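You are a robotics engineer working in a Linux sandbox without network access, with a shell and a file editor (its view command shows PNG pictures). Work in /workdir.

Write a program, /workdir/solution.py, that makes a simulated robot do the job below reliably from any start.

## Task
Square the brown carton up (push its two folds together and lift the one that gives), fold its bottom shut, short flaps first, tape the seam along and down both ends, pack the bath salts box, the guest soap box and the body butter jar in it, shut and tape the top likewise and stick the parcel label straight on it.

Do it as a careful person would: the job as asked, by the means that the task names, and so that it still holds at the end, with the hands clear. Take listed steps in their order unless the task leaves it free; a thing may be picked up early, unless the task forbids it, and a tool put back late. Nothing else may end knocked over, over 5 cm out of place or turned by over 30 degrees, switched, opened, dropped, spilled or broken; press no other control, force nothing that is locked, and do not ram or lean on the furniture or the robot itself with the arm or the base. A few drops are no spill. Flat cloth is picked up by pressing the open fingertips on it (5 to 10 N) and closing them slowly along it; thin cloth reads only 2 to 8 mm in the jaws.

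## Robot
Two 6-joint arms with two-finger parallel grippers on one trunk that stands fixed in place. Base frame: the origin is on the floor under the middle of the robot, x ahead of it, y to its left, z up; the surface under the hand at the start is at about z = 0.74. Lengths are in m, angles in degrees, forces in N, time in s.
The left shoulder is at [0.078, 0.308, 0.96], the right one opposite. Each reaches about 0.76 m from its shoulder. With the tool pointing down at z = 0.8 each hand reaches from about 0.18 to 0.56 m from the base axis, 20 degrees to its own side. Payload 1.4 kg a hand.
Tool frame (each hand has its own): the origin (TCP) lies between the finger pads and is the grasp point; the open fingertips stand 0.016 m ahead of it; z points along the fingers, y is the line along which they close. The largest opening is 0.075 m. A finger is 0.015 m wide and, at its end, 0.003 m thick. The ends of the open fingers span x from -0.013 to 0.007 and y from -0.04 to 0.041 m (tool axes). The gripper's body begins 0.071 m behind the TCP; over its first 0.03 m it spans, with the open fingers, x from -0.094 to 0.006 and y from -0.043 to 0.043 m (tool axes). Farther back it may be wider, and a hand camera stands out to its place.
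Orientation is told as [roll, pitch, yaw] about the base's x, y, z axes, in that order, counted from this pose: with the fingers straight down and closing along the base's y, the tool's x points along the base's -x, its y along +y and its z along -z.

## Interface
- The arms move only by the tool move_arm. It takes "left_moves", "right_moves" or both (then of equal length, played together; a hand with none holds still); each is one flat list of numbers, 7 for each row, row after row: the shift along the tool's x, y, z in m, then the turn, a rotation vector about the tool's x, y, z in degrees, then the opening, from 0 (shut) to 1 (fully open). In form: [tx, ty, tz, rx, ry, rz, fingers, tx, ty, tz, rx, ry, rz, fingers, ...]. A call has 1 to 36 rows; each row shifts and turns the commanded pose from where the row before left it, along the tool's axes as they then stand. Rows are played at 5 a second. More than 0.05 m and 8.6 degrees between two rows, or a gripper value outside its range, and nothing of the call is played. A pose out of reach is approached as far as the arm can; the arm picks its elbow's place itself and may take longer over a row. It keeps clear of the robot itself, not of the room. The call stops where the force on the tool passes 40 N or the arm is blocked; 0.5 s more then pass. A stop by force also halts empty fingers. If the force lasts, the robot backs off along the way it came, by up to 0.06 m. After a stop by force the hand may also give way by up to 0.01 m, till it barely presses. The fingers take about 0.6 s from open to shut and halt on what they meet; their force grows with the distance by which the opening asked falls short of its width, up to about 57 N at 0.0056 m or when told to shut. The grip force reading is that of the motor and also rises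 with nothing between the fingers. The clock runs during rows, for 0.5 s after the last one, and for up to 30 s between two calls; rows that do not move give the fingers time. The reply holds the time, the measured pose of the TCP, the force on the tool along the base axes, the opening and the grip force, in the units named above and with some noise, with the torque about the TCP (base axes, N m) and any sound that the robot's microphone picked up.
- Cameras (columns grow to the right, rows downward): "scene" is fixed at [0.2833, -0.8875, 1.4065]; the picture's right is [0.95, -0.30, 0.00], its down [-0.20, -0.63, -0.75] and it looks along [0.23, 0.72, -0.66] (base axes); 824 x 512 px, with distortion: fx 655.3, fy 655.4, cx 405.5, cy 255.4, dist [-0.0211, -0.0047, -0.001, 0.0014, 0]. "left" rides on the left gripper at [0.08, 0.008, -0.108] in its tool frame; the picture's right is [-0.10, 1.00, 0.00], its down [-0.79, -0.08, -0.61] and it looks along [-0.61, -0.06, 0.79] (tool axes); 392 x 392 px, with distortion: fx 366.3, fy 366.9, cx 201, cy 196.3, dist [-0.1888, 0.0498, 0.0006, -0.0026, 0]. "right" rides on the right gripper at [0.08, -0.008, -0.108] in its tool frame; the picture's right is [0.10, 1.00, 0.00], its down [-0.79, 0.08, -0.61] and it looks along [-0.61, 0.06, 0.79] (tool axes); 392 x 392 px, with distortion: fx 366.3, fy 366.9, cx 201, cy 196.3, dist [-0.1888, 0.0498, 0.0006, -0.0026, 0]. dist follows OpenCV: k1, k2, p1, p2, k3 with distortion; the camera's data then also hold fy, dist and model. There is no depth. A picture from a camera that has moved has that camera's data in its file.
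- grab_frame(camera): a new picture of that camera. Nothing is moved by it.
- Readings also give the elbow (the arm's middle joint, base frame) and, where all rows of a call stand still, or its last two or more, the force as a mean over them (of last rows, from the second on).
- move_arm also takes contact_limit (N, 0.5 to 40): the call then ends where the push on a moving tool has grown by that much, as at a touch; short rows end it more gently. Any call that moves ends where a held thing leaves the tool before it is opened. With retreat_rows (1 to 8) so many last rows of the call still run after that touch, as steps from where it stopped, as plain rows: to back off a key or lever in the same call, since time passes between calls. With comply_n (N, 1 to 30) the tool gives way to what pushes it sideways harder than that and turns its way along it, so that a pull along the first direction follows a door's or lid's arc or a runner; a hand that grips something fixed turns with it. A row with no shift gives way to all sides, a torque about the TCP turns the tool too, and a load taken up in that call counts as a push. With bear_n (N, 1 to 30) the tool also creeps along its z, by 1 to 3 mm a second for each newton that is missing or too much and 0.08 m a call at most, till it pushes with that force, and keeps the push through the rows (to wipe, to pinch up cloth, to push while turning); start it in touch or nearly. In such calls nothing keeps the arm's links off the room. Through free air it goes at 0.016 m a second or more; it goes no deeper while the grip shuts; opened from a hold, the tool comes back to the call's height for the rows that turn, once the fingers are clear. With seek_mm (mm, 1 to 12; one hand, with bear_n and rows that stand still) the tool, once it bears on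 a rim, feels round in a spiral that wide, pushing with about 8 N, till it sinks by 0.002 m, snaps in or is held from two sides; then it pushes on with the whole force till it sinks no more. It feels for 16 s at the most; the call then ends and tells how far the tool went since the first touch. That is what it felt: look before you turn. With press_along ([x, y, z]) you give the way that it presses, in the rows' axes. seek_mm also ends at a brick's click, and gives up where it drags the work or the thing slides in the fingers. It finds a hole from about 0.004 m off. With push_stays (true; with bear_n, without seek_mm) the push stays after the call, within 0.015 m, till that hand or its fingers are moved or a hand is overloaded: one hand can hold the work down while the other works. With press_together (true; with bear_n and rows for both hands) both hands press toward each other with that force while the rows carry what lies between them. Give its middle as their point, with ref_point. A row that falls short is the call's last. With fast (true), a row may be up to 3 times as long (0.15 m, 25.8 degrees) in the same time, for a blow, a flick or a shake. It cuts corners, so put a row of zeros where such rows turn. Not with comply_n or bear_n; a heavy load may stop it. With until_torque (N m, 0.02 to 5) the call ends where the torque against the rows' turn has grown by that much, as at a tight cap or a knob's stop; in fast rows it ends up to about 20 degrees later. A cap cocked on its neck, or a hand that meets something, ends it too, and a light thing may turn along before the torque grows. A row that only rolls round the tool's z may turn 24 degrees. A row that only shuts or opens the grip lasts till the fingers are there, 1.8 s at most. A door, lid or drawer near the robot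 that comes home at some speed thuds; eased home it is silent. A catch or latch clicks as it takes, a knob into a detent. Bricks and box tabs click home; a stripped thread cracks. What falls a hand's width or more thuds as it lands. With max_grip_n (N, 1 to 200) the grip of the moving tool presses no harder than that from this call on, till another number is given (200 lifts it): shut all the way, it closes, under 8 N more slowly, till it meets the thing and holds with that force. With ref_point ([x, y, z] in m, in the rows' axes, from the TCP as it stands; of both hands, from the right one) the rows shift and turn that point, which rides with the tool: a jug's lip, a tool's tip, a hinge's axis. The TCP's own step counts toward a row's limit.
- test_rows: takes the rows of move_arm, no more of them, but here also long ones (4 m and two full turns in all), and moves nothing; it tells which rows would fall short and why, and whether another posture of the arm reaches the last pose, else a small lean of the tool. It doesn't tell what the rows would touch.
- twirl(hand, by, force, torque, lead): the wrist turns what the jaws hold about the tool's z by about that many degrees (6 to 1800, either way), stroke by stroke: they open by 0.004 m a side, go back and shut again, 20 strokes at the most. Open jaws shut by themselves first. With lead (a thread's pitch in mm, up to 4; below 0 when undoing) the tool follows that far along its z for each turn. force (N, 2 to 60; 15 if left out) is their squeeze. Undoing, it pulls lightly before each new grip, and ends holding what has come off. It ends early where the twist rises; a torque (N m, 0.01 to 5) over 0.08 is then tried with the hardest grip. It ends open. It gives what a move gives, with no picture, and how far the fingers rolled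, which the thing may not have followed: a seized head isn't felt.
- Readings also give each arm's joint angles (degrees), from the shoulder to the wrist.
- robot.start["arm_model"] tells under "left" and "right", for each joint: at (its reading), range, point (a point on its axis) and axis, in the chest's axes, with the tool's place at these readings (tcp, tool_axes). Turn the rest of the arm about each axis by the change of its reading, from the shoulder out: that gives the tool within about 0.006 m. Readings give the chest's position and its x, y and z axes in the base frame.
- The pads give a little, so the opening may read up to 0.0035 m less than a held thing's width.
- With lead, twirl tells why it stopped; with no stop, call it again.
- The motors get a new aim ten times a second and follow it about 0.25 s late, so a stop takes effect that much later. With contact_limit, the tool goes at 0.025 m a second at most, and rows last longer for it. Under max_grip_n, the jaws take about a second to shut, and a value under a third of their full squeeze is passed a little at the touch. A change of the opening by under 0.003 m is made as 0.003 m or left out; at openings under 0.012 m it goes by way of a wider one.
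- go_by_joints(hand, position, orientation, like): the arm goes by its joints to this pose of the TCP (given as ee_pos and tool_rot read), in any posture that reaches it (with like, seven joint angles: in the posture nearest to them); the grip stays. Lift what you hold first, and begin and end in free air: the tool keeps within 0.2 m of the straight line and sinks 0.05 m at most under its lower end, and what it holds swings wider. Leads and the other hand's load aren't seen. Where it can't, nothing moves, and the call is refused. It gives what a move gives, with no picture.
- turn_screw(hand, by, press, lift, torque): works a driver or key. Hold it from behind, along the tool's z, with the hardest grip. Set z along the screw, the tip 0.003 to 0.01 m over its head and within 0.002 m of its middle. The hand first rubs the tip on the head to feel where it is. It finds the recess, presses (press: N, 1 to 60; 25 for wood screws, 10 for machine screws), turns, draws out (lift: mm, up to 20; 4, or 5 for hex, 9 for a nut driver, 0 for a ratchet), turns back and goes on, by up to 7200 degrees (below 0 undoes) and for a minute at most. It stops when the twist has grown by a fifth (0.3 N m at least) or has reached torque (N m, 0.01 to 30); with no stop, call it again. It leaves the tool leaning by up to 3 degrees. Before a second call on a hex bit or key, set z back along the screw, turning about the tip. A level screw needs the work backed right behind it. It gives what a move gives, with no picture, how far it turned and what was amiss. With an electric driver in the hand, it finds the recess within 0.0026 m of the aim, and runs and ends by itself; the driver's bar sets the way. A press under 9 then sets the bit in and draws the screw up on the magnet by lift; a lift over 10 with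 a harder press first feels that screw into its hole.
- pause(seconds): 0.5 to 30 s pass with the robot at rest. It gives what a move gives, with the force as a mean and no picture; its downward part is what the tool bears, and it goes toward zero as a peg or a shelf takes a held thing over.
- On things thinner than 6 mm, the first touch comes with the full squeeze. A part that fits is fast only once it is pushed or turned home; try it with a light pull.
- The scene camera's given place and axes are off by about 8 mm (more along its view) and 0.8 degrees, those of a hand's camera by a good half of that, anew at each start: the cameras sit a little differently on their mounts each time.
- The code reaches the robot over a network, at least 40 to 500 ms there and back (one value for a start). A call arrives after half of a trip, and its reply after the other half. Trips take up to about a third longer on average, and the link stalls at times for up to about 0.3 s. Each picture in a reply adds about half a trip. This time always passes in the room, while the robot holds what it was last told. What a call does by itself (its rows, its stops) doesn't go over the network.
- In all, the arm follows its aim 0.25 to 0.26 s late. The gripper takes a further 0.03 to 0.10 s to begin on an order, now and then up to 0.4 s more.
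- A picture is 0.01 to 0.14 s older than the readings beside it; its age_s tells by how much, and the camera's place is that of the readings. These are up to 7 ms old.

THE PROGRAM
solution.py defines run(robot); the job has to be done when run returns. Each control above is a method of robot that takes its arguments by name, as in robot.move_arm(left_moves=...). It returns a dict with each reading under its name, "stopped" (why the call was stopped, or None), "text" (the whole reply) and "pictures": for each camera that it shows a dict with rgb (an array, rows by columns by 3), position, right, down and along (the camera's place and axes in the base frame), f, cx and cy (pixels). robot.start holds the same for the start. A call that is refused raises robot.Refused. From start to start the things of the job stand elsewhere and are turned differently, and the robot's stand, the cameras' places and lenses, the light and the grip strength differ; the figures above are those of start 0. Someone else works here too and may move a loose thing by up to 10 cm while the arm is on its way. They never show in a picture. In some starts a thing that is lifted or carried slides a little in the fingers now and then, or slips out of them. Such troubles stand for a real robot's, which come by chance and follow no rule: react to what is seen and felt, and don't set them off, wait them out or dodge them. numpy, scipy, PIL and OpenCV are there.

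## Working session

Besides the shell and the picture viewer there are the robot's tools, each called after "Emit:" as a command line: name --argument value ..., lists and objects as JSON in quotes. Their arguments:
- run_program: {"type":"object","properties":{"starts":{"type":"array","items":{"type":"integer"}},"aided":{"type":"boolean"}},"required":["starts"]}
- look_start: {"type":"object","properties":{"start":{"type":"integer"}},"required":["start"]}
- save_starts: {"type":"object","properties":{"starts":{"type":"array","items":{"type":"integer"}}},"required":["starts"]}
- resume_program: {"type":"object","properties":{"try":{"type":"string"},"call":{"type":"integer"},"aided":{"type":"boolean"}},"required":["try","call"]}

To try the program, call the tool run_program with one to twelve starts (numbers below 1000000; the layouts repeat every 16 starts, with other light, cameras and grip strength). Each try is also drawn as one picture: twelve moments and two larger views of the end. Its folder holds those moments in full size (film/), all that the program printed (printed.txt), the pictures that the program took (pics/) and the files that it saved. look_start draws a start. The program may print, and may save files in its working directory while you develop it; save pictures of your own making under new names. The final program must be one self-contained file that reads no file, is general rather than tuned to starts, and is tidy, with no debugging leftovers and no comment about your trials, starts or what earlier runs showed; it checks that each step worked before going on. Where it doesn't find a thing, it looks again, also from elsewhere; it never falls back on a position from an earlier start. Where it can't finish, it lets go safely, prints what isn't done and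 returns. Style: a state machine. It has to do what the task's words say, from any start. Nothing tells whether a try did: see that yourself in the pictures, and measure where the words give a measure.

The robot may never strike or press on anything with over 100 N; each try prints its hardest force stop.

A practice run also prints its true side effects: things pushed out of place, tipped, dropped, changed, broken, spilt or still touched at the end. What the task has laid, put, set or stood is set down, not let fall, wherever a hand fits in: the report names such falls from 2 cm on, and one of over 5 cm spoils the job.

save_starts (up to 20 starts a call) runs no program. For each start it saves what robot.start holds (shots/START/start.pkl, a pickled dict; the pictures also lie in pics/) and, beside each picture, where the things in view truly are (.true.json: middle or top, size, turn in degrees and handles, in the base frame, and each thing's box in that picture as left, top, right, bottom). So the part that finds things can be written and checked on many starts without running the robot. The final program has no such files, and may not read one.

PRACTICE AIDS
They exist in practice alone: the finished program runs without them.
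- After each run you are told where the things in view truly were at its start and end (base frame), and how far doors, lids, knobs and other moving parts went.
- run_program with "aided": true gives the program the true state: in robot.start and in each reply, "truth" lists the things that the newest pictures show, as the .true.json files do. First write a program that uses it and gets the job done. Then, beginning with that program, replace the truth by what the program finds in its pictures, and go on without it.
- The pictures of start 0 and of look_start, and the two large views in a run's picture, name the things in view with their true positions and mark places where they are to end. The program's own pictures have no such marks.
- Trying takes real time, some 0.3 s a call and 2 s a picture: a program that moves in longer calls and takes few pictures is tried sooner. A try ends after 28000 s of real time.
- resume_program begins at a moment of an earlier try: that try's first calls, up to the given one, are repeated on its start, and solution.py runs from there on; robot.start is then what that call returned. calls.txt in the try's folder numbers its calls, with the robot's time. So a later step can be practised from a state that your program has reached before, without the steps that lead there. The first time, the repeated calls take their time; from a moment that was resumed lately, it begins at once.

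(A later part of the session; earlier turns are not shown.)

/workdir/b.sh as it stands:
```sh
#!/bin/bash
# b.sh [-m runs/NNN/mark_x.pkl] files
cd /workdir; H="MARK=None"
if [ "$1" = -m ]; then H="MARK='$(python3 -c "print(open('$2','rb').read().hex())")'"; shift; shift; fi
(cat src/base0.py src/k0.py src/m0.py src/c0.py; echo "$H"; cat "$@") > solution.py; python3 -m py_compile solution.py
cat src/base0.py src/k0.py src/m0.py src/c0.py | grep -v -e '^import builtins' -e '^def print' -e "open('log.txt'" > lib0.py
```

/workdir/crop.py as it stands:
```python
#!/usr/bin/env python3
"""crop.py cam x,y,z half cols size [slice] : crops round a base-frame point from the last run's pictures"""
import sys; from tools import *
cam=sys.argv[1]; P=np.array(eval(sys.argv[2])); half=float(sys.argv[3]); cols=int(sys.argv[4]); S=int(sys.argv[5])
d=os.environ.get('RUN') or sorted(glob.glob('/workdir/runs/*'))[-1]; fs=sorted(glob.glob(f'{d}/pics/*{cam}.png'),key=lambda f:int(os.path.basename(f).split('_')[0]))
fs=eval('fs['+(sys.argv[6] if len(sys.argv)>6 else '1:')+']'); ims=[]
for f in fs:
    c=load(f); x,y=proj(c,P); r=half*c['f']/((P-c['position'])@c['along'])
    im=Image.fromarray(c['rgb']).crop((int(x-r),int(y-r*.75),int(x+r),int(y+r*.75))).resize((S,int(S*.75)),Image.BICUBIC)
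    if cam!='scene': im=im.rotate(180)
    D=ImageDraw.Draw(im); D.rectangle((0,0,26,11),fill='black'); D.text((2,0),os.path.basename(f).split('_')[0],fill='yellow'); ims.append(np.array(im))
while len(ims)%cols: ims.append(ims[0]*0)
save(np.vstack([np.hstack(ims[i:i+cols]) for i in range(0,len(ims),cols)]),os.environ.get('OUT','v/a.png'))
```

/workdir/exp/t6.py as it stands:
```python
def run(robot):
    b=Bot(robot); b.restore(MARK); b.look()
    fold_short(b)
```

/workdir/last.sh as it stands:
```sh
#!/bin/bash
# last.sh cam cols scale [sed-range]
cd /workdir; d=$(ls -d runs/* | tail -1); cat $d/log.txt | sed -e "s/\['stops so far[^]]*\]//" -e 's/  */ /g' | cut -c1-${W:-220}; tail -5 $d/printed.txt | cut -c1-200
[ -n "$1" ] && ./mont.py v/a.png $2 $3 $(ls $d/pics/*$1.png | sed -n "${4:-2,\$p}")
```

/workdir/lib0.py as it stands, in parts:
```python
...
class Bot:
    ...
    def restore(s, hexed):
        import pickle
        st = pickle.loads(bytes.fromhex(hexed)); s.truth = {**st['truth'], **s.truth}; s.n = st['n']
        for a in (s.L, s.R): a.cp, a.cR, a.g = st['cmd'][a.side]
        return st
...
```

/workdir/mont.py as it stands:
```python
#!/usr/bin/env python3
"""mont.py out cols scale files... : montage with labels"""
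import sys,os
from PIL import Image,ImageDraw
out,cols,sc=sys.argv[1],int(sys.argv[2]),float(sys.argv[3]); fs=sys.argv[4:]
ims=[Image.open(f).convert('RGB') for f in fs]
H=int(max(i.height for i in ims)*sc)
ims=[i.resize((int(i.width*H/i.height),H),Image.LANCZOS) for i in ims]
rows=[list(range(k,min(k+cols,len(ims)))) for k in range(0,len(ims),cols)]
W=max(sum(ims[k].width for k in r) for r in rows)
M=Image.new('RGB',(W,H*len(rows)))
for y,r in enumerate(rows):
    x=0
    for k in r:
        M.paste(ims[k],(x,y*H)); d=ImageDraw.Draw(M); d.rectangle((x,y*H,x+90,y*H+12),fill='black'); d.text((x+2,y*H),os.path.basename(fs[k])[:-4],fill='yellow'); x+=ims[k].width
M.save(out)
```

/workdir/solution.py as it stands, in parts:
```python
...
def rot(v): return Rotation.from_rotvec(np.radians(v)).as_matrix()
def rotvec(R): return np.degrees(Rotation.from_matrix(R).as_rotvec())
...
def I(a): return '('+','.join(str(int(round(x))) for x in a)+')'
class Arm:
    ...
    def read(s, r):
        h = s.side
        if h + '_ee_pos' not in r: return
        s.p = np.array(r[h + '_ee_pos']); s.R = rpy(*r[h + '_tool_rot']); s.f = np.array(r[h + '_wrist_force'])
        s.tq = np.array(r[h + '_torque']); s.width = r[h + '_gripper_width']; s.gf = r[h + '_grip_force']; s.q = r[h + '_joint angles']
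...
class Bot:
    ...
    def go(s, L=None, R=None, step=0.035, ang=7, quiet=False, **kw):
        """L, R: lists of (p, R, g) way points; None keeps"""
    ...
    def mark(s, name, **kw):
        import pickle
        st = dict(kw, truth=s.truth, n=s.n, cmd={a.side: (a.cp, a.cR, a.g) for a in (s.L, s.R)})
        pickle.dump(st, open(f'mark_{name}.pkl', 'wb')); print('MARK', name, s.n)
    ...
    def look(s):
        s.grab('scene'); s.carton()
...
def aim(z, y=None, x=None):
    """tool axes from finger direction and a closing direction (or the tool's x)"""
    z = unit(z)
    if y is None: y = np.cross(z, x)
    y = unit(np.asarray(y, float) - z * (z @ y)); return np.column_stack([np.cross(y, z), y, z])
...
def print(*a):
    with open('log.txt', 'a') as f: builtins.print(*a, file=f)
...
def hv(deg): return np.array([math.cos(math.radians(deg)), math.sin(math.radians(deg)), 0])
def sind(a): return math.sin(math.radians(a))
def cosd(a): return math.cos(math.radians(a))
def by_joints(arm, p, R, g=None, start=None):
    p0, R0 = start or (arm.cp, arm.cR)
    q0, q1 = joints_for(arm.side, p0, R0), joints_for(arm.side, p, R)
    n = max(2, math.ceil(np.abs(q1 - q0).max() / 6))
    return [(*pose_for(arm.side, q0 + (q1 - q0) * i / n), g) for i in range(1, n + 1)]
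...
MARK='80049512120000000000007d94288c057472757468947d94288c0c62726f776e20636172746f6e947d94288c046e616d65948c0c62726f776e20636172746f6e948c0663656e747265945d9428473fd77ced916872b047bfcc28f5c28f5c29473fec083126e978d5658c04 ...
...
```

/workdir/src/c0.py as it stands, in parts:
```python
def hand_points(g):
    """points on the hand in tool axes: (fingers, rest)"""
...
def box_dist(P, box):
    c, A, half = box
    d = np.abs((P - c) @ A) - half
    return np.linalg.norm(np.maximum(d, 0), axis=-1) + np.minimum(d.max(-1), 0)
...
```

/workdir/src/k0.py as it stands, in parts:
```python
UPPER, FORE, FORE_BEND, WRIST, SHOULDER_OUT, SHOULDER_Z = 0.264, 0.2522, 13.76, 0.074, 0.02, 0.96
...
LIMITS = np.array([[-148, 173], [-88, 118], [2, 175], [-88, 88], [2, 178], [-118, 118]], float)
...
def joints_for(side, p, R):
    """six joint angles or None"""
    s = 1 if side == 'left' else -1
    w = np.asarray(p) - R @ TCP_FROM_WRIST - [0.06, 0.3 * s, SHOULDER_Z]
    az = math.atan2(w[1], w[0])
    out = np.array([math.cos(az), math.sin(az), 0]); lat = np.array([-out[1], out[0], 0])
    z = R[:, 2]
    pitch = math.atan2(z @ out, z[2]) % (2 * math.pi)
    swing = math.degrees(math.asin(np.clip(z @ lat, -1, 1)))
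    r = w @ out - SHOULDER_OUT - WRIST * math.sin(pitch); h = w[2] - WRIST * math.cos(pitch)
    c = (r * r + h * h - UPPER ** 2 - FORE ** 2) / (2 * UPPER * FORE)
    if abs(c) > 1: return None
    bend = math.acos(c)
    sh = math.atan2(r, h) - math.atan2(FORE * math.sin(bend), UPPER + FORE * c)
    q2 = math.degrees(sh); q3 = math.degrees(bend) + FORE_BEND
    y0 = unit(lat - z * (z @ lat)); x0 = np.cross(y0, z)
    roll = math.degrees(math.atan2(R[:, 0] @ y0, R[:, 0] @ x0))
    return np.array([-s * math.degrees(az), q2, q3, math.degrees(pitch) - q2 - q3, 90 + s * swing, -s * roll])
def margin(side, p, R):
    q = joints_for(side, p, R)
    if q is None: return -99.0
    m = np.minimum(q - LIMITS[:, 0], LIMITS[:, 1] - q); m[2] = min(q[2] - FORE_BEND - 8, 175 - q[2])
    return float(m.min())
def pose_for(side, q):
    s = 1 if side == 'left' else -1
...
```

Emit:
resume_program --try "runs/034_start5" --call 46 --aided true

```text
start 5: the program ran to its end; ended at 78 s after 15 calls; force stops 0; side effects: none; picture: runs/036_start5/film.png
truly, at the start (base frame, m): brown carton middle [0.511, -0.173, 0.742], turned -94.0 degrees; bath salts box middle [0.54, 0.1, 0.763], turned -90.0 degrees; brown carton inside top [0.466, -0.17, 0.828], turned -94.0 degrees; guest soap box middle [0.445, 0.142, 0.759], turned -90.0 degrees; body butter jar middle [0.445, 0.045, 0.764], turned -90.0 degrees; parcel label middle [0.684, 0.07, 0.815], turned -90.0 degrees; brown carton left bottom flap middle [0.424, -0.132, 0.749], turned to 0.0 degrees (shut 90.0, open 0.0); brown carton front bottom flap middle [0.417, -0.166, 0.742], turned to 0.0 degrees (shut 90.0, open 0.0); brown carton back bottom flap middle [0.406, -0.336, 0.752], turned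 to 0.0 degrees (shut 90.0, open 0.0); brown carton left wall middle [0.513, -0.138, 0.749], turned to 2.0 degrees (shut 90.0, open 0.0); brown carton right bottom flap middle [0.408, -0.371, 0.745], turned to -0.0 degrees (shut 90.0, open 0.0); brown carton back wall middle [0.5, -0.342, 0.752], turned to 178.0 degrees (shut 90.0, open 0.0); brown carton right wall middle [0.497, -0.377, 0.745], turned to 2.0 degrees (shut 90.0, open 0.0); brown carton left top flap middle [0.603, -0.144, 0.749], turned to 0.0 degrees (shut 90.0, open 0.0); brown carton front top flap middle [0.605, -0.179, 0.742], turned to 0.0 degrees (shut 90.0, open 0.0); toiletries tray middle [0.49, 0.1, 0.745], turned -90.0 degrees
truly, at the end (base frame, m): brown carton middle [0.406, -0.308, 0.876], turned -5.0 degrees; bath salts box middle [0.54, 0.1, 0.763], turned -90.0 degrees; brown carton inside top [0.414, -0.221, 0.921], turned -5.0 degrees; guest soap box middle [0.445, 0.142, 0.759], turned -90.0 degrees; body butter jar middle [0.446, 0.051, 0.764], turned -90.0 degrees; parcel label middle [0.684, 0.07, 0.815], turned -90.0 degrees; brown carton front bottom flap middle [0.406, -0.307, 0.97], turned to 1.4 degrees (shut 90.0, open 0.0); brown carton back bottom flap middle [0.541, -0.201, 0.97], turned to 0.7 degrees (shut 90.0, open 0.0); brown carton back wall middle [0.541, -0.201, 0.876], turned to 137.1 degrees (shut 90.0, open 0.0); brown carton left bottom flap middle [0.353, -0.241, 0.966], turned to 0.1 degrees (shut 90.0, open 0.0); brown carton right bottom flap middle [0.594, -0.267, 0.966], turned to 0.5 degrees (shut 90.0, open 0.0); brown carton left wall middle [0.353, -0.241, 0.876], turned to 42.9 degrees (shut 90.0, open 0.0); brown carton right wall middle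 [0.595, -0.267, 0.876], turned to 42.9 degrees (shut 90.0, open 0.0); brown carton back top flap middle [0.541, -0.201, 0.783], turned to 0.2 degrees (shut 90.0, open 0.0); brown carton front top flap middle [0.406, -0.308, 0.783], turned to -0.4 degrees (shut 90.0, open 0.0); brown carton left top flap middle [0.354, -0.242, 0.787], turned to 0.7 degrees (shut 90.0, open 0.0)
truly, parts that move: brown carton left bottom flap turns from 90 (shut) to 0 (open) degrees: 0 at the start, 0 to 4.9 on the way, 0.1 at the end; brown carton front bottom flap turns from 90 (shut) to 0 (open) degrees: 0 at the start, -3.3 to 1.4 on the way, 1.4 at the end; brown carton back bottom flap turns from 90 (shut) to 0 (open) degrees: 0 at the start, -3.9 to 1.2 on the way, 0.7 at the end; brown carton left wall turns from 90 (shut) to 0 (open) degrees: 2 at the start, 2 to 73.9 on the way, 42.9 at the end; brown carton right bottom flap turns from 90 (shut) to 0 (open) degrees: -0 at the start, -1.3 to 5.8 on the way, 0.5 at the end; brown carton back wall turns from 90 (shut) to 0 (open) degrees: 178 at the start, 106.1 to 178 on the way, 137.1 at the end; brown carton right wall turns from 90 (shut) to 0 (open) degrees: 2 at the start, 2 to 73.9 on the way, 42.9 at the end; brown carton left top flap turns from 90 (shut) to 0 (open) degrees: 0 at the start, 0 to 0.7 on the way, 0.7 at the end
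```

```bash
cd /workdir && ./last.sh; ./crop.py scene 0.45,-0.24,0.92 0.25 3 380 -6:
```

```text
 carton (367,-220,876) -89.0 90 bbf=1 bw=106 fbf=1 ftf=3 lbf=1 ltf=1 lw=74 rbf=-1 rw=74
frame (449,-242,926) [ 0.0175 -0.9998 0. ] [ 0.9655 -0.2605 0. ]
(-4,-74,-67) (25,45,-86)
 carton (367,-220,876) -89.0 90 bbf=1 bw=106 fbf=1 ftf=1 lbf=1 ltf=1 lw=74 rbf=-1 rw=74
#52 t70.3 L p(459,-136,991) e(-1,6,1) eR(1,0,0) f(1,3,3) w0 R p(459,-347,996) e(3,-4,2) eR(-1,-1,0) f(-2,-2,2) w0 
 carton (341,-201,876) -69.0 90 bbf=-2 bw=130 ftf=1 lbf=4 ltf=1 lw=50 rbf=6 rw=50
#54 t71.7 L p(452,-159,973) e(-2,5,4) eR(0,1,0) f(2,2,5) w0 R p(463,-325,974) e(1,-4,1) eR(-1,0,0) f(-1,-2,2) w0 
 carton (369,-179,876) -60.0 90 bbf=-3 bw=153 fbf=-3 ftf=-1 lbf=4 ltf=1 lw=27 rbf=5 rw=27
#56 t73.4 L p(453,-173,944) e(1,0,5) eR(-1,-1,-1) f(-6,8,-1) w0 R p(467,-311,946) e(2,1,3) eR(1,-1,0) f(1,-1,4) w0 
 carton (368,-194,876) -42.0 90 bbf=-1 bw=162 fbf=-1 ftf=-1 lbf=2 ltf=1 lw=18 rbf=2 rw=18
#58 t75.3 L p(456,-160,901) e(0,-1,4) eR(-1,0,0) f(-9,7,0) w0 R p(461,-324,901) e(0,3,1) eR(1,0,-1) f(0,0,4) w0 
 carton (367,-225,878) -25.0 91 bbf=-1 bw=159 ftf=-1 lbf=1 ltf=1 lw=21 rbf=2 rw=21
 carton (406,-308,876) -5.0 90 bbf=1 bw=137 fbf=1 ltf=1 lw=43 rw=43
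MARK short 61
```

View /workdir/v/a.png

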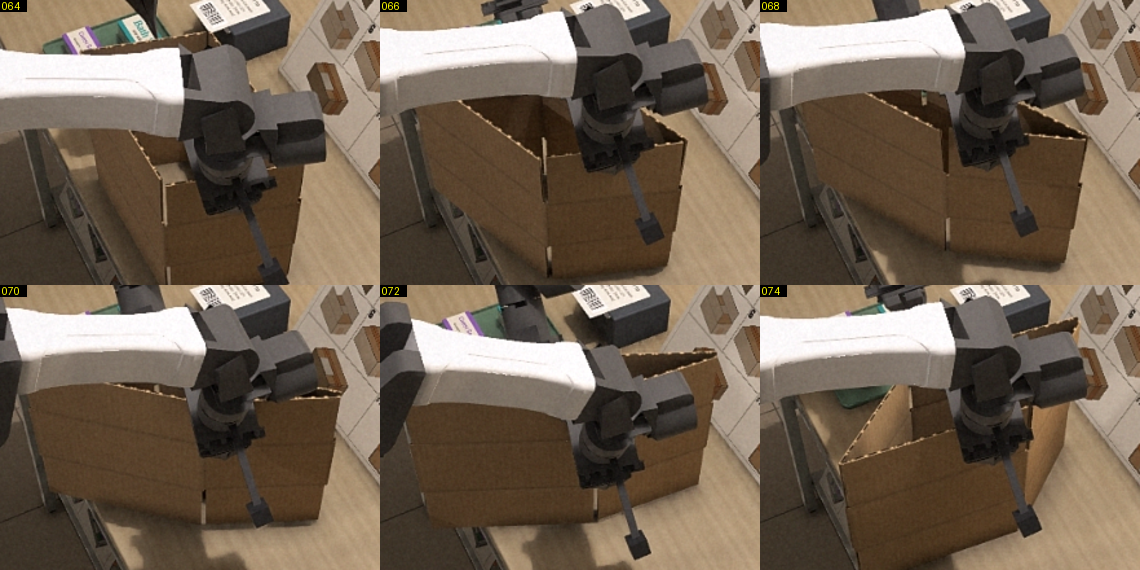

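```bash
cd /workdir
python3 - <<'E'
s=open('/workdir/src/k0.py').read()
s=s.replace("""    if abs(c) > 1: return None
    bend = math.acos(c)
""","""    beyond = max(c - 0.98, 0)
    c = min(max(c, -1), 0.98)
    bend = math.acos(c)
""").replace("q3 = math.degrees(bend) + FORE_BEND","q3 = math.degrees(bend) + FORE_BEND - 200 * beyond").replace("math.degrees(pitch) - q2 - q3, 90","math.degrees(pitch - bend) - q2 - FORE_BEND, 90")
s=s.replace("""def margin(side, p, R):
    q = joints_for(side, p, R)
    if q is None: return -99.0
    m = np.minimum(q - LIMITS[:, 0], LIMITS[:, 1] - q); m[2] = min(q[2] - FORE_BEND - 8, 175 - q[2])
    return float(m.min())
""","""def slack(side, p, R):
    q = joints_for(side, p, R)
    m = np.minimum(q - LIMITS[:, 0], LIMITS[:, 1] - q); m[2] = min(q[2] - FORE_BEND - 12, 175 - q[2])
    return m
def margin(side, p, R): return float(slack(side, p, R).min())
""")
open('/workdir/src/k0.py','w').write(s)
E
cat >> src/c0.py <<'E'
BODY = (np.array([0, 0, 0.8]), np.eye(3), np.array([0.18, 0.44, 0.095]))
def hull(g):
    fin, rest, cam = hand_points(g)
    return np.vstack([fin[fin[:, 2] < -0.02], rest, cam])
def fit_pose(side, tip, off, wish, g=0, boxes=(), weight=(1, 1, 1), gap=0.012, need=4, start=None):
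    """the pose nearest to the wished turn that puts the hand's point off at tip, within reach and clear of the boxes"""
    pts = hull(g) - off; boxes = [BODY, *boxes]
    def cost(x):
        R = wish @ rot(x); P = tip + pts @ R.T
        near_ = np.concatenate([np.maximum(gap - box_dist(P, b), 0) for b in boxes] + [np.maximum(0.74 + gap - P[:, 2], 0)])
        return np.concatenate([x * weight * 0.1, np.maximum(need - slack(side, tip - R @ off, R), 0) * 2, near_ * 500])
    x = least_squares(cost, np.zeros(3) if start is None else rotvec(wish.T @ start), diff_step=None, x_scale=10, max_nfev=40, ftol=1e-3).x
    R = wish @ rot(x); P = tip + pts @ R.T
    d = min(box_dist(P, b).min() for b in boxes)
    if d < 0.003: print('  !! tight', side, round(d * 1000))
    return tip - R @ off, R, g
def fit_path(side, tips, off, wish, g=0, boxes=(), **kw):
    out = []
    for i, t in enumerate(tips):
        out.append(fit_pose(side, np.asarray(t), np.asarray(off), wish[i] if isinstance(wish, list) else wish, g, boxes, start=out[-1][1] if out else None, **kw))
    return out
E
cat > exp/fold.py <<'E'
def frame(b):
    """middle of the standing carton's upper rim, u (to the right), v (away), w (along the short walls)"""
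    T=b.truth; c=T['brown carton']; u=hv(c['yaw']); s=1
    if u[1]>0: u=-u; s=-1
    v=np.cross(Z,u); a=T['brown carton left wall']['now']
    f=np.array(c['centre']); k=np.array(T['brown carton back wall']['centre'])
    sg=np.sign((k-f)@v); w=s*u*cosd(a)+sg*v*sind(a)
    m=f+0.085*w; top=f[2]+0.0505; m[2]=top
    return m,u,v,w*sg
def fold_short(b,overs=(110,110),g=0.6):
    m,u,v,w=frame(b); print('frame',I(m*1000),u,w)
    A=np.column_stack([u,v,Z]); boxes=[(m+s*0.1*w,A,np.array([0.12,0.017,0.087])) for s in (-1,1)]
    def path(s,angles,r=0.062):
        side='left' if s<0 else 'right'
        tips=[m+s*0.122*u-0.005*w+r*(Z*cosd(a)-s*u*sind(a)) for a in angles]
        wish=aim(-Z-s*0.45*u+0.35*v,y=-u)
        return fit_path(side,tips,(0,-s*0.0375*g,0.016),wish,g,boxes,gap=0.008)
    l,r=path(-1,[-20])[0],path(1,[-20])[0]
    b.go(L=by_joints(b.L,l[0]-0.06*u,l[1],g)+[l],quiet=True); print(I(l[1][:,2]*100),I(r[1][:,2]*100))
    b.go(R=[(b.R.cp+0.03*Z-0.02*v,None,g)],quiet=True)
    b.go(R=by_joints(b.R,r[0]+0.03*Z-0.02*v+0.02*u,r[1],g)+[r],quiet=True); b.look()
    def do(A,**k):
        L,R=path(-1,A),path(1,A); b.go(L=L,R=R,step=0.01,**k); b.look(); return L,R
    for A in ((0,15,30),(45,60),(75,90),(100,overs[0])): L,R=do(A)
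    print(I(L[-1][1][:,2]*100),I(R[-1][1][:,2]*100))
    do((90,70,50,30),quiet=True)
    for o in overs[1:]:
        do((50,70,90,o)); do((90,70,50),quiet=True)
    b.mark('short')
E
./b.sh -m runs/034_start5/mark_free.pkl exp/fold.py exp/t6.py; time ./dry.py; grep '^(' /tmp/dry/log.txt
```

```text
  !! tight left 0 | before #62 t
(34,-41,-85) (30,40,-87)
(34,-45,-83) (29,43,-86)
real	0m0.628s
user	0m0.669s
sys	0m0.074s
```

Emit:
resume_program --try "runs/034_start5" --call 46 --aided true

```text
start 5: the program ran to its end; ended at 83 s after 19 calls; force stops 0; side effects: pc carton right bottom is still touched; picture: runs/037_start5/film.png
truly, at the start (base frame, m): brown carton middle [0.511, -0.173, 0.742], turned -94.0 degrees; bath salts box middle [0.54, 0.1, 0.763], turned -90.0 degrees; brown carton inside top [0.466, -0.17, 0.828], turned -94.0 degrees; guest soap box middle [0.445, 0.142, 0.759], turned -90.0 degrees; body butter jar middle [0.445, 0.045, 0.764], turned -90.0 degrees; parcel label middle [0.684, 0.07, 0.815], turned -90.0 degrees; brown carton left bottom flap middle [0.424, -0.132, 0.749], turned to 0.0 degrees (shut 90.0, open 0.0); brown carton front bottom flap middle [0.417, -0.166, 0.742], turned to 0.0 degrees (shut 90.0, open 0.0); brown carton back bottom flap middle [0.406, -0.336, 0.752], turned to 0.0 degrees (shut 90.0, open 0.0); brown carton left wall middle [0.513, -0.138, 0.749], turned to 2.0 degrees (shut 90.0, open 0.0); brown carton right bottom flap middle [0.408, -0.371, 0.745], turned to -0.0 degrees (shut 90.0, open 0.0); brown carton back wall middle [0.5, -0.342, 0.752], turned to 178.0 degrees (shut 90.0, open 0.0); brown carton right wall middle [0.497, -0.377, 0.745], turned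 to 2.0 degrees (shut 90.0, open 0.0); brown carton left top flap middle [0.603, -0.144, 0.749], turned to 0.0 degrees (shut 90.0, open 0.0); brown carton front top flap middle [0.605, -0.179, 0.742], turned to 0.0 degrees (shut 90.0, open 0.0); toiletries tray middle [0.49, 0.1, 0.745], turned -90.0 degrees
truly, at the end (base frame, m): brown carton middle [0.373, -0.265, 0.876], turned -84.0 degrees; bath salts box middle [0.54, 0.1, 0.763], turned -90.0 degrees; body butter jar middle [0.446, 0.051, 0.764], turned -90.0 degrees; parcel label middle [0.684, 0.07, 0.815], turned -90.0 degrees; brown carton left bottom flap middle [0.451, -0.177, 0.938], turned to 70.4 degrees (shut 90.0, open 0.0); brown carton right bottom flap middle [0.468, -0.342, 0.946], turned to 58.6 degrees (shut 90.0, open 0.0); brown carton front bottom flap middle [0.372, -0.265, 0.97], turned to -0.7 degrees (shut 90.0, open 0.0); brown carton left wall middle [0.448, -0.136, 0.876], turned to 89.4 degrees (shut 90.0, open 0.0); brown carton back bottom flap middle [0.547, -0.25, 0.97], turned to -1.4 degrees (shut 90.0, open 0.0); brown carton right wall middle [0.471, -0.379, 0.876], turned to 89.4 degrees (shut 90.0, open 0.0); brown carton back wall middle [0.546, -0.25, 0.876], turned to 90.6 degrees (shut 90.0, open 0.0); brown carton left top flap middle [0.448, -0.137, 0.787], turned to 0.7 degrees (shut 90.0, open 0.0); brown carton front top flap middle [0.373, -0.265, 0.783], turned to 0.0 degrees (shut 90.0, open 0.0); brown carton right top flap middle [0.471, -0.379, 0.787], turned to -0.5 degrees (shut 90.0, open 0.0); brown carton back top flap middle [0.545, -0.25, 0.783], turned to 1.3 degrees (shut 90.0, open 0.0); toiletries tray middle [0.49, 0.1, 0.745], turned -90.0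 degrees
truly, parts that move: brown carton left bottom flap turns from 90 (shut) to 0 (open) degrees: 0 at the start, 0 to 127.9 on the way, 70.4 at the end; brown carton front bottom flap turns from 90 (shut) to 0 (open) degrees: 0 at the start, -2.6 to 1.1 on the way, -0.7 at the end; brown carton back bottom flap turns from 90 (shut) to 0 (open) degrees: 0 at the start, -2.1 to 1.2 on the way, -1.4 at the end; brown carton left wall turns from 90 (shut) to 0 (open) degrees: 2 at the start, 2 to 92.2 on the way, 89.4 at the end; brown carton right bottom flap turns from 90 (shut) to 0 (open) degrees: -0 at the start, -1.3 to 106.8 on the way, 58.6 at the end; brown carton back wall turns from 90 (shut) to 0 (open) degrees: 178 at the start, 87.8 to 178 on the way, 90.6 at the end; brown carton right wall turns from 90 (shut) to 0 (open) degrees: 2 at the start, 2 to 92.2 on the way, 89.4 at the end; brown carton left top flap turns from 90 (shut) to 0 (open) degrees: 0 at the start, 0 to 0.7 on the way, 0.7 at the end
```

```bash
cd /workdir && ./last.sh; ./crop.py scene 0.45,-0.24,0.92 0.25 4 340 -8:
```

```text
 carton (367,-220,876) -89.0 90 bbf=1 bw=106 fbf=1 ftf=3 lbf=1 ltf=1 lw=74 rbf=-1 rw=74
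frame (449,-242,926) [ 0.0175 -0.9998 0. ] [ 0.9655 -0.2605 0. ]
(34,-41,-85) (30,40,-87)
 carton (367,-244,876) -88.0 90 bbf=1 bw=106 fbf=1 ftf=1 lbf=1 ltf=1 lw=74 rbf=-1 rw=74
#52 t69.4 L p(430,-148,1000) e(-3,14,-4) eR(3,0,0) f(-6,13,-1) w45 R p(442,-332,998) e(4,-14,-4) eR(-4,-1,0) f(6,-8,4) w45 
 carton (367,-251,876) -88.0 90 bbf=-1 btf=1 bw=97 fbf=-2 lbf=33 ltf=1 lw=83 rbf=26 rw=83
#54 t71.1 L p(432,-171,978) e(-1,13,-3) eR(3,0,0) f(-5,11,0) w45 R p(441,-307,976) e(4,-12,-4) eR(-3,-1,0) f(5,-8,5) w45 
 carton (368,-253,876) -89.0 90 bbf=-2 btf=1 bw=94 fbf=-2 lbf=62 ltf=1 lw=86 rbf=59 rw=86
#56 t72.5 L p(437,-182,960) e(3,11,10) eR(2,-2,0) f(-1,5,15) w45 R p(441,-295,948) e(4,-8,-1) eR(-2,-1,0) f(2,-3,4) w45 
 carton (372,-259,876) -89.0 90 bbf=-1 btf=4 bw=91 fbf=-1 ftf=-1 lbf=101 ltf=1 lw=89 rbf=89 rw=89
#58 t74.2 L p(448,-196,944) e(5,-7,14) eR(-3,-2,-2) f(-3,7,3) w45 R p(439,-294,928) e(2,-3,0) eR(-1,0,-1) f(-2,-1,4) w45 
 carton (369,-261,876) -89.0 90 bbf=-1 btf=4 bw=91 fbf=1 ftf=1 lbf=126 ltf=1 lw=89 rbf=107 rw=89
(34,-45,-83) (29,43,-86)
 carton (367,-256,876) -88.0 90 bbf=-1 bw=92 ftf=1 lbf=66 ltf=1 lw=88 rbf=55 rw=88
 !! tight left 0
#62 t80.7 L p(439,-202,941) e(0,-10,13) eR(-3,-1,-3) f(1,2,7) w45 R p(437,-292,929) e(0,-1,1) eR(-1,1,-1) f(-1,0,6) w45 
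 carton (371,-273,876) -85.0 90 bbf=-1 btf=1 bw=88 fbf=-1 lbf=128 ltf=1 lw=92 rbf=105 rw=92
 carton (373,-265,876) -84.0 90 bbf=-1 btf=1 bw=91 fbf=-1 lbf=70 ltf=1 lw=89 rbf=59 rw=89
MARK short 65
```

View /workdir/v/a.png

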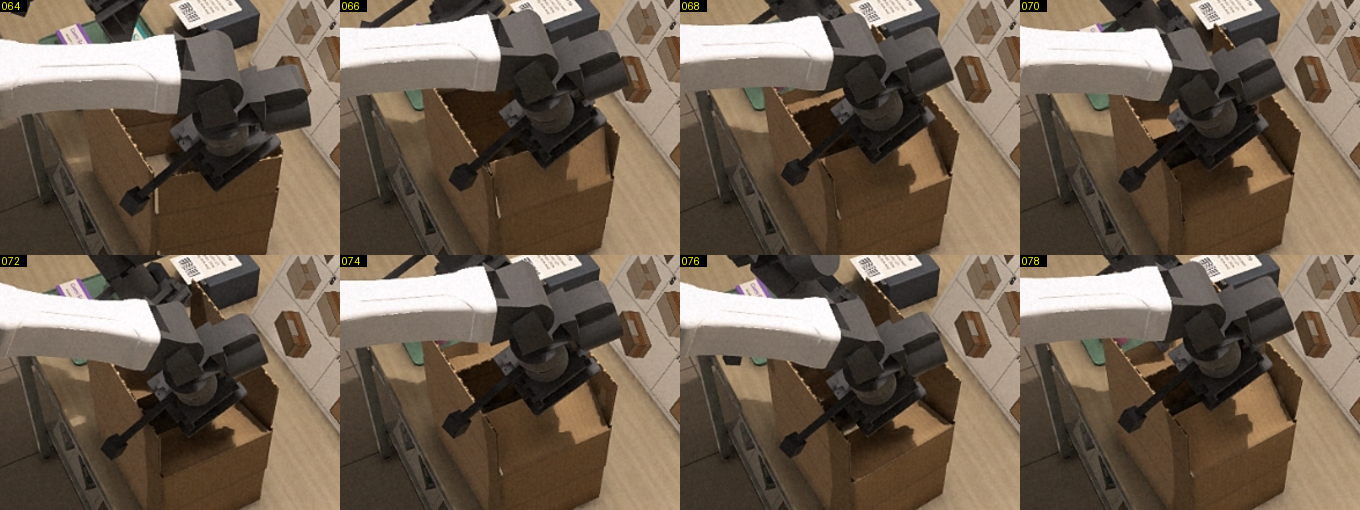

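```bash
cd /workdir
cat >> exp/fold.py <<'E'
def fold_long(b,g=0.6):
    m,u,v,w=frame(b); m=m+0.003*Z; print('frame',I(m*1000),u,w)
    def path(s,angles,r=0.065):
        side='left' if s<0 else 'right'
        tips=[m+s*0.089*v+s*0.035*u+r*(Z*cosd(a)-s*v*sind(a)) for a in angles]
        if s<0: return fit_path(side,tips,(0,0.0375*g,0.016),aim(-Z+0.6*u+0.4*v,y=-v),g,weight=(1,1,2))
        return fit_path(side,tips,(0,0.0375*g,0.016),aim(-Z-0.3*u,y=v),g,weight=(1,1,2))
    l,r=path(-1,[-20])[0],path(1,[-20])[0]
    print(I(l[1][:,2]*100),I(r[1][:,2]*100),I(l[1][:,1]*100),I(r[1][:,1]*100))
    b.go(L=(b.L.cp+0.05*Z-0.06*u-0.03*v,),R=(b.R.cp+0.05*Z+0.04*u-0.02*v,),quiet=True); b.look()
    b.go(L=by_joints(b.L,l[0]+0.05*Z-0.03*v-0.03*u,l[1],g)+[l],quiet=True)
    rr=fit_pose('right',r[0]+0.045*Z,np.zeros(3),r[1],g)
    b.go(R=by_joints(b.R,*rr)+[r],quiet=True); b.look()
    def do(A,**k):
        L,R=path(-1,A),path(1,A); b.go(L=L,R=R,step=0.01,**k); b.look(); return L,R
    for A in ((0,15),(30,),(45,60),(75,90)): L,R=do(A)
    b.mark('long')
    do((70,50,30),quiet=True)
E
cat > exp/t6.py <<'E'
def run(robot):
    b=Bot(robot); b.restore(MARK); b.look()
    fold_long(b)
E
./b.sh -m runs/037_start5/mark_short.pkl exp/fold.py exp/t6.py; time ./dry.py; grep '^(' /tmp/dry/log.txt; grep '^#' /tmp/dry/log.txt | cut -c1-100
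```

```text
(5,-59,-81) (20,28,-94) (-83,43,-36) (97,3,22)
#72 t11.4 L p(402,-227,1011) e(0,0,0) eR(0,0,0) f(0,0,0) w75 R p(509,-290,1004) e(0,0,0) eR(0,0,0) f
#74 t12.6 L p(417,-225,1005) e(0,0,0) eR(0,0,0) f(0,0,0) w75 R p(494,-292,998) e(0,0,0) eR(0,0,0) f(
#76 t14.2 L p(440,-222,982) e(0,0,0) eR(0,0,0) f(0,0,0) w75 R p(471,-295,976) e(0,0,0) eR(0,0,0) f(0
#78 t15.8 L p(449,-221,949) e(0,0,0) eR(0,0,0) f(0,0,0) w75 R p(463,-296,945) e(0,0,0) eR(0,0,0) f(0
real	0m0.585s
user	0m0.707s
sys	0m0.051s
```

```bash
cd /workdir && python3 - <<'E'
s=open('/workdir/exp/fold.py').read()
s=s.replace("s*0.035*u","s*0.055*u").replace("(0,0.0375*g,0.016),aim(-Z+0.6*u+0.4*v,y=-v)","(0,-0.0375*g,0.016),aim(-Z+0.8*u+0.4*v,y=v)").replace("(0,0.0375*g,0.016),aim(-Z-0.3*u,y=v)","(0,-0.0375*g,0.016),aim(-Z-0.6*u,y=-v)")
open('/workdir/exp/fold.py','w').write(s)
E
./b.sh -m runs/037_start5/mark_short.pkl exp/fold.py exp/t6.py; time ./dry.py; grep '^(' /tmp/dry/log.txt
```

```text
(36,-56,-75) (21,49,-84) (93,29,23) (-97,2,-23)
real	0m0.534s
user	0m0.676s
sys	0m0.041s
```

Emit:
resume_program --try "runs/037_start5" --call 65 --aided true

```text
start 5: the program ran to its end; ended at 100 s after 16 calls; force stops 0; side effects: pc carton front bottom is still touched; picture: runs/038_start5/film.png
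truly, at the start (base frame, m): brown carton middle [0.511, -0.173, 0.742], turned -94.0 degrees; bath salts box middle [0.54, 0.1, 0.763], turned -90.0 degrees; brown carton inside top [0.466, -0.17, 0.828], turned -94.0 degrees; guest soap box middle [0.445, 0.142, 0.759], turned -90.0 degrees; body butter jar middle [0.445, 0.045, 0.764], turned -90.0 degrees; parcel label middle [0.684, 0.07, 0.815], turned -90.0 degrees; brown carton left bottom flap middle [0.424, -0.132, 0.749], turned to 0.0 degrees (shut 90.0, open 0.0); brown carton front bottom flap middle [0.417, -0.166, 0.742], turned to 0.0 degrees (shut 90.0, open 0.0); brown carton back bottom flap middle [0.406, -0.336, 0.752], turned to 0.0 degrees (shut 90.0, open 0.0); brown carton left wall middle [0.513, -0.138, 0.749], turned to 2.0 degrees (shut 90.0, open 0.0); brown carton right bottom flap middle [0.408, -0.371, 0.745], turned to -0.0 degrees (shut 90.0, open 0.0); brown carton back wall middle [0.5, -0.342, 0.752], turned to 178.0 degrees (shut 90.0, open 0.0); brown carton right wall middle [0.497, -0.377, 0.745], turned to 2.0 degrees (shut 90.0, open 0.0); brown carton left top flap middle [0.603, -0.144, 0.749], turned to 0.0 degrees (shut 90.0, open 0.0); brown carton front top flap middle [0.605, -0.179, 0.742], turned to 0.0 degrees (shut 90.0, open 0.0); toiletries tray middle [0.49, 0.1, 0.745], turned -90.0 degrees
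truly, at the end (base frame, m): brown carton middle [0.419, -0.288, 0.876], turned -96.0 degrees; bath salts box middle [0.54, 0.1, 0.763], turned -90.0 degrees; brown carton inside top [0.506, -0.298, 0.921], turned -96.0 degrees; guest soap box middle [0.445, 0.142, 0.759], turned -90.0 degrees; body butter jar middle [0.446, 0.051, 0.764], turned -90.0 degrees; parcel label middle [0.684, 0.07, 0.815], turned -90.0 degrees; brown carton front bottom flap middle [0.418, -0.288, 0.97], turned to -1.5 degrees (shut 90.0, open 0.0); brown carton right bottom flap middle [0.498, -0.386, 0.944], turned to 61.3 degrees (shut 90.0, open 0.0); brown carton back bottom flap middle [0.591, -0.316, 0.97], turned to -0.6 degrees (shut 90.0, open 0.0); brown carton left bottom flap middle [0.512, -0.221, 0.938], turned to 70.0 degrees (shut 90.0, open 0.0); brown carton left wall middle [0.519, -0.181, 0.876], turned to 87.2 degrees (shut 90.0, open 0.0); brown carton back wall middle [0.591, -0.316, 0.876], turned to 92.8 degrees (shut 90.0, open 0.0); brown carton right wall middle [0.492, -0.423, 0.876], turned to 87.2 degrees (shut 90.0, open 0.0); brown carton left top flap middle [0.519, -0.181, 0.787], turned to 0.7 degrees (shut 90.0, open 0.0); brown carton front top flap middle [0.419, -0.288, 0.783], turned to -0.4 degrees (shut 90.0, open 0.0); brown carton back top flap middle [0.59, -0.316, 0.783], turned to 1.2 degrees (shut 90.0, open 0.0)
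truly, parts that move: brown carton left bottom flap turns from 90 (shut) to 0 (open) degrees: 0 at the start, 0 to 127.9 on the way, 70 at the end; brown carton front bottom flap turns from 90 (shut) to 0 (open) degrees: 0 at the start, -4 to 5.2 on the way, -1.5 at the end; brown carton back bottom flap turns from 90 (shut) to 0 (open) degrees: 0 at the start, -9.2 to 1.2 on the way, -0.6 at the end; brown carton left wall turns from 90 (shut) to 0 (open) degrees: 2 at the start, 2 to 92.2 on the way, 87.2 at the end; brown carton right bottom flap turns from 90 (shut) to 0 (open) degrees: -0 at the start, -1.3 to 106.8 on the way, 61.3 at the end; brown carton back wall turns from 90 (shut) to 0 (open) degrees: 178 at the start, 87.8 to 178 on the way, 92.8 at the end; brown carton right wall turns from 90 (shut) to 0 (open) degrees: 2 at the start, 2 to 92.2 on the way, 87.2 at the end; brown carton left top flap turns from 90 (shut) to 0 (open) degrees: 0 at the start, 0 to 0.7 on the way, 0.7 at the end
```

```bash
cd /workdir && ./last.sh; ./crop.py scene 0.45,-0.24,0.92 0.25 4 340 -7:
```

```text
 carton (373,-265,876) -84.0 90 bbf=-1 btf=1 bw=91 fbf=-1 lbf=70 ltf=1 lw=89 rbf=59 rw=89
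frame (458,-257,930) [ 0.1045 -0.9945 0. ] [0.9956 0.0941 0. ]
(36,-56,-75) (21,49,-84) (93,29,23) (-97,2,-23)
 carton (373,-265,876) -84.0 90 bbf=-1 btf=1 bw=91 fbf=-1 lbf=70 ltf=1 lw=89 rbf=58 rw=89
 carton (405,-293,876) -85.0 90 bbf=-9 btf=5 bw=90 fbf=4 ftf=-7 lbf=70 ltf=1 lw=90 rbf=58 rw=90
#72 t93.2 L p(395,-192,1005) e(0,2,-4) eR(1,0,1) f(4,-7,3) w45 R p(537,-312,1014) e(26,0,12) eR(0,-8,1) f(6,-1,11) w45 
 carton (394,-288,876) -85.0 90 bbf=1 btf=-2 bw=92 fbf=1 ftf=2 lbf=70 ltf=1 lw=88 rbf=57 rw=88
#74 t94.3 L p(407,-193,997) e(-3,0,-6) eR(1,1,0) f(4,-7,1) w45 R p(506,-313,999) e(11,1,3) eR(0,-3,1) f(0,0,2) w45 
 carton (402,-291,876) -86.0 90 bbf=1 bw=90 fbf=2 ftf=1 lbf=70 ltf=1 lw=90 rbf=57 rw=90
#76 t95.8 L p(434,-191,981) e(-1,-1,2) eR(0,0,0) f(-6,8,-2) w45 R p(476,-316,973) e(3,2,-1) eR(1,0,-1) f(5,-1,2) w45 
 carton (423,-284,876) -91.0 90 bbf=1 btf=1 bw=90 fbf=1 lbf=70 ltf=1 lw=90 rbf=57 rw=90
#78 t97.5 L p(444,-193,959) e(1,-3,13) eR(-1,-1,0) f(-6,7,8) w45 R p(474,-315,948) e(9,5,6) eR(2,-2,-1) f(3,0,7) w44 
 carton (426,-288,876) -96.0 90 bbf=-1 btf=1 bw=93 fbf=-4 ftf=-3 lbf=70 ltf=1 lw=87 rbf=61 rw=87
MARK long 79
 carton (419,-288,876) -96.0 90 bbf=-1 btf=1 bw=93 fbf=-2 lbf=70 ltf=1 lw=87 rbf=61 rw=87
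```

View /workdir/v/a.png

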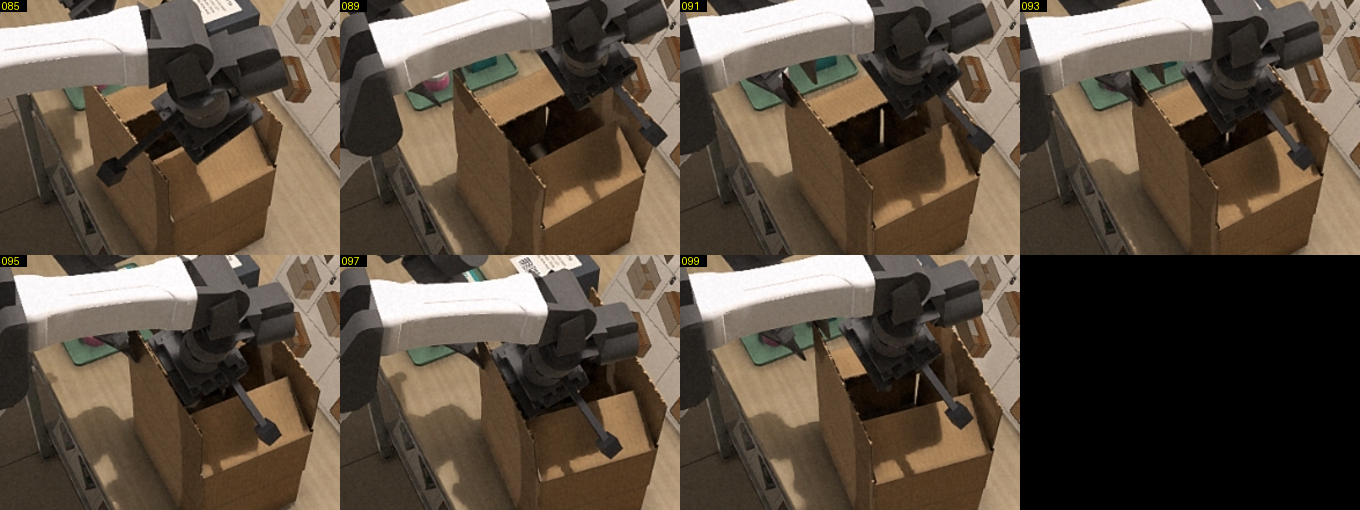

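```bash
cd /workdir && python3 - <<'E'
s=open('/workdir/exp/fold.py').read()
s=s[:s.index('def fold_long')]
s+='''def fold_long(b):
    m,u,v,w=frame(b); m=m+0.003*Z; print('frame',I(m*1000),u,w)
    def at(s,a,r=0.065): return m+s*0.089*v+s*0.055*u+r*(Z*cosd(a)-s*v*sind(a))
    def path(s,tips):
        if s<0: return fit_path('left',tips,(0,-0.0375,0.016),aim(-Z+0.8*u+0.55*v,y=v),1.0,weight=(1,1,2))
        return fit_path('right',tips,(0,-0.0375*0.6,0.016),aim(-Z-0.7*u,y=-v),0.6,weight=(1,1,2))
    l=path(-1,[m-0.12*v-0.1*u+0.12*Z,at(-1,-20)+0.05*Z,at(-1,-20)])
    r=path(1,[m+0.11*u+0.03*v+0.105*Z,m+0.075*u+0.115*v+0.105*Z,at(1,-22)])
    print(I(l[-1][1][:,2]*100),I(r[-1][1][:,2]*100),I(l[-1][1][:,1]*100),I(r[-1][1][:,1]*100))
    b.go(L=(b.L.cp+0.05*Z-0.06*u-0.03*v,),R=(b.R.cp+0.05*Z+0.06*u-0.02*v,),quiet=True); b.look()
    b.go(L=by_joints(b.L,*l[0])+l[1:],quiet=True); b.look()
    b.go(R=by_joints(b.R,*r[0])+r[1:],quiet=True); b.look()
    b.mark('ready')
    def do(A,**k):
        L,R=[path(s,[at(s,a) for a in A]) for s in (-1,1)]; b.go(L=L,R=R,step=0.01,**k); b.look(); return L,R
    for A in ((0,15),(30,),(45,60),(75,90)): L,R=do(A)
    b.mark('long')
    do((70,50,30),quiet=True)
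'''
open('/workdir/exp/fold.py','w').write(s)
E
./b.sh -m runs/037_start5/mark_short.pkl exp/fold.py exp/t6.py; ./dry.py; grep '^(' /tmp/dry/log.txt
```

```text
(45,-53,-72) (22,55,-80) (89,34,31) (-97,5,-23)
```

Emit:
resume_program --try "runs/037_start5" --call 65 --aided true

```text
start 5: the program ran to its end; ended at 101 s after 17 calls; force stops 0; side effects: pc carton back bottom is still touched; pc carton front bottom is still touched; picture: runs/039_start5/film.png
truly, at the start (base frame, m): brown carton middle [0.511, -0.173, 0.742], turned -94.0 degrees; bath salts box middle [0.54, 0.1, 0.763], turned -90.0 degrees; brown carton inside top [0.466, -0.17, 0.828], turned -94.0 degrees; guest soap box middle [0.445, 0.142, 0.759], turned -90.0 degrees; body butter jar middle [0.445, 0.045, 0.764], turned -90.0 degrees; parcel label middle [0.684, 0.07, 0.815], turned -90.0 degrees; brown carton left bottom flap middle [0.424, -0.132, 0.749], turned to 0.0 degrees (shut 90.0, open 0.0); brown carton front bottom flap middle [0.417, -0.166, 0.742], turned to 0.0 degrees (shut 90.0, open 0.0); brown carton back bottom flap middle [0.406, -0.336, 0.752], turned to 0.0 degrees (shut 90.0, open 0.0); brown carton left wall middle [0.513, -0.138, 0.749], turned to 2.0 degrees (shut 90.0, open 0.0); brown carton right bottom flap middle [0.408, -0.371, 0.745], turned to -0.0 degrees (shut 90.0, open 0.0); brown carton back wall middle [0.5, -0.342, 0.752], turned to 178.0 degrees (shut 90.0, open 0.0); brown carton right wall middle [0.497, -0.377, 0.745], turned to 2.0 degrees (shut 90.0, open 0.0); brown carton left top flap middle [0.603, -0.144, 0.749], turned to 0.0 degrees (shut 90.0, open 0.0); brown carton front top flap middle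 [0.605, -0.179, 0.742], turned to 0.0 degrees (shut 90.0, open 0.0); toiletries tray middle [0.49, 0.1, 0.745], turned -90.0 degrees
truly, at the end (base frame, m): brown carton middle [0.369, -0.24, 0.89], turned -98.0 degrees; brown carton inside top [0.457, -0.253, 0.93], turned -98.0 degrees; parcel label middle [0.684, 0.07, 0.815], turned -90.0 degrees; brown carton back bottom flap middle [0.542, -0.263, 0.976], turned to 5.3 degrees (shut 90.0, open 0.0); brown carton left bottom flap middle [0.47, -0.172, 0.948], turned to 70.6 degrees (shut 90.0, open 0.0); brown carton front bottom flap middle [0.37, -0.241, 0.984], turned to -5.4 degrees (shut 90.0, open 0.0); brown carton right bottom flap middle [0.446, -0.337, 0.954], turned to 58.1 degrees (shut 90.0, open 0.0); brown carton left wall middle [0.472, -0.13, 0.887], turned to 90.5 degrees (shut 90.0, open 0.0); brown carton back wall middle [0.541, -0.262, 0.882], turned to 89.5 degrees (shut 90.0, open 0.0); brown carton right wall middle [0.439, -0.372, 0.884], turned to 90.5 degrees (shut 90.0, open 0.0); brown carton left top flap middle [0.468, -0.129, 0.797], turned to 0.7 degrees (shut 90.0, open 0.0); brown carton front top flap middle [0.364, -0.238, 0.796], turned to -2.2 degrees (shut 90.0, open 0.0); brown carton back top flap middle [0.535, -0.26, 0.788], turned to 2.8 degrees (shut 90.0, open 0.0); brown carton right top flap middle [0.434, -0.371, 0.795], turned to -0.5 degrees (shut 90.0, open 0.0); blue tape gun middle [0.541, -0.57, 0.769], turned 0.0 degrees; carton leaflet middle [0.82, -0.24, 0.873], turned -90.0 degrees
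truly, parts that move: brown carton left bottom flap turns from 90 (shut) to 0 (open) degrees: 0 at the start, 0 to 70.6 on the way, 70.6 at the end; brown carton front bottom flap turns from 90 (shut) to 0 (open) degrees: 0 at the start, -5.4 to 3.3 on the way, -5.4 at the end; brown carton back bottom flap turns from 90 (shut) to 0 (open) degrees: 0 at the start, -1.4 to 5.4 on the way, 5.3 at the end; brown carton left wall turns from 90 (shut) to 0 (open) degrees: 2 at the start, 2 to 90.5 on the way, 90.5 at the end; brown carton right bottom flap turns from 90 (shut) to 0 (open) degrees: -0 at the start, -0 to 58.6 on the way, 58.1 at the end; brown carton back wall turns from 90 (shut) to 0 (open) degrees: 178 at the start, 89.5 to 178 on the way, 89.5 at the end; brown carton right wall turns from 90 (shut) to 0 (open) degrees: 2 at the start, 2 to 90.6 on the way, 90.5 at the end; brown carton left top flap turns from 90 (shut) to 0 (open) degrees: 0 at the start, 0 to 0.7 on the way, 0.7 at the end
```

```bash
cd /workdir && ./last.sh; ./crop.py scene 0.45,-0.24,0.92 0.25 4 340 -8:
```

```text
 carton (373,-265,876) -84.0 90 bbf=-1 btf=1 bw=91 fbf=-1 lbf=70 ltf=1 lw=89 rbf=59 rw=89
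frame (458,-257,930) [ 0.1045 -0.9945 0. ] [0.9956 0.0941 0. ]
(45,-53,-72) (22,55,-80) (89,34,31) (-97,5,-23)
 carton (373,-265,876) -84.0 90 bbf=-1 btf=1 bw=91 fbf=-1 lbf=70 ltf=1 lw=89 rbf=58 rw=89
 carton (373,-265,876) -84.0 90 bbf=-1 btf=1 bw=91 fbf=-1 lbf=70 ltf=1 lw=89 rbf=58 rw=89
 carton (373,-265,876) -84.0 90 bbf=-1 btf=1 bw=91 fbf=-1 lbf=70 ltf=1 lw=89 rbf=58 rw=89
MARK ready 72
#73 t94.7 L p(399,-193,1019) e(-7,-4,4) eR(-1,1,-1) f(-4,1,4) w75 R p(521,-314,999) e(11,-1,-2) eR(0,-2,0) f(12,-3,3) w45 
 carton (374,-264,876) -89.0 90 bbf=5 btf=1 bw=90 fbf=3 lbf=70 ltf=1 lw=90 rbf=57 rw=90
#75 t95.9 L p(405,-193,1008) e(-17,-6,-1) eR(-1,4,-2) f(-2,-6,6) w75 R p(520,-318,998) e(25,-4,2) eR(-1,-6,0) f(13,-3,3) w45 
 carton (375,-262,876) -91.0 90 bbf=5 btf=1 bw=90 fbf=3 ftf=-1 lbf=70 ltf=1 lw=90 rbf=57 rw=90
#77 t97.4 L p(414,-194,986) e(-31,-9,1) eR(-2,7,-3) f(-15,5,7) w75 R p(527,-321,990) e(55,-3,17) eR(0,-14,1) f(11,-3,14) w46 
 carton (381,-261,876) -92.0 90 bbf=5 btf=5 bw=90 fbf=3 ftf=-4 lbf=70 ltf=1 lw=90 rbf=58 rw=90
#79 t98.9 L p(428,-195,966) e(-26,-11,14) eR(-2,4,-5) f(-8,0,22) w75 R p(544,-322,974) e(79,-2,33) eR(1,-22,1) f(13,-4,24) w46 
 carton (397,-262,874) -92.0 90 bbf=5 btf=16 bw=90 fbf=1 ftf=-16 lbf=70 ltf=1 lw=90 rbf=58 rw=90
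MARK long 80
 carton (370,-240,890) -98.0 93 bbf=5 btf=3 bw=90 fbf=-5 ftf=-2 lbf=71 ltf=1 lw=90 rbf=58 rw=90
```

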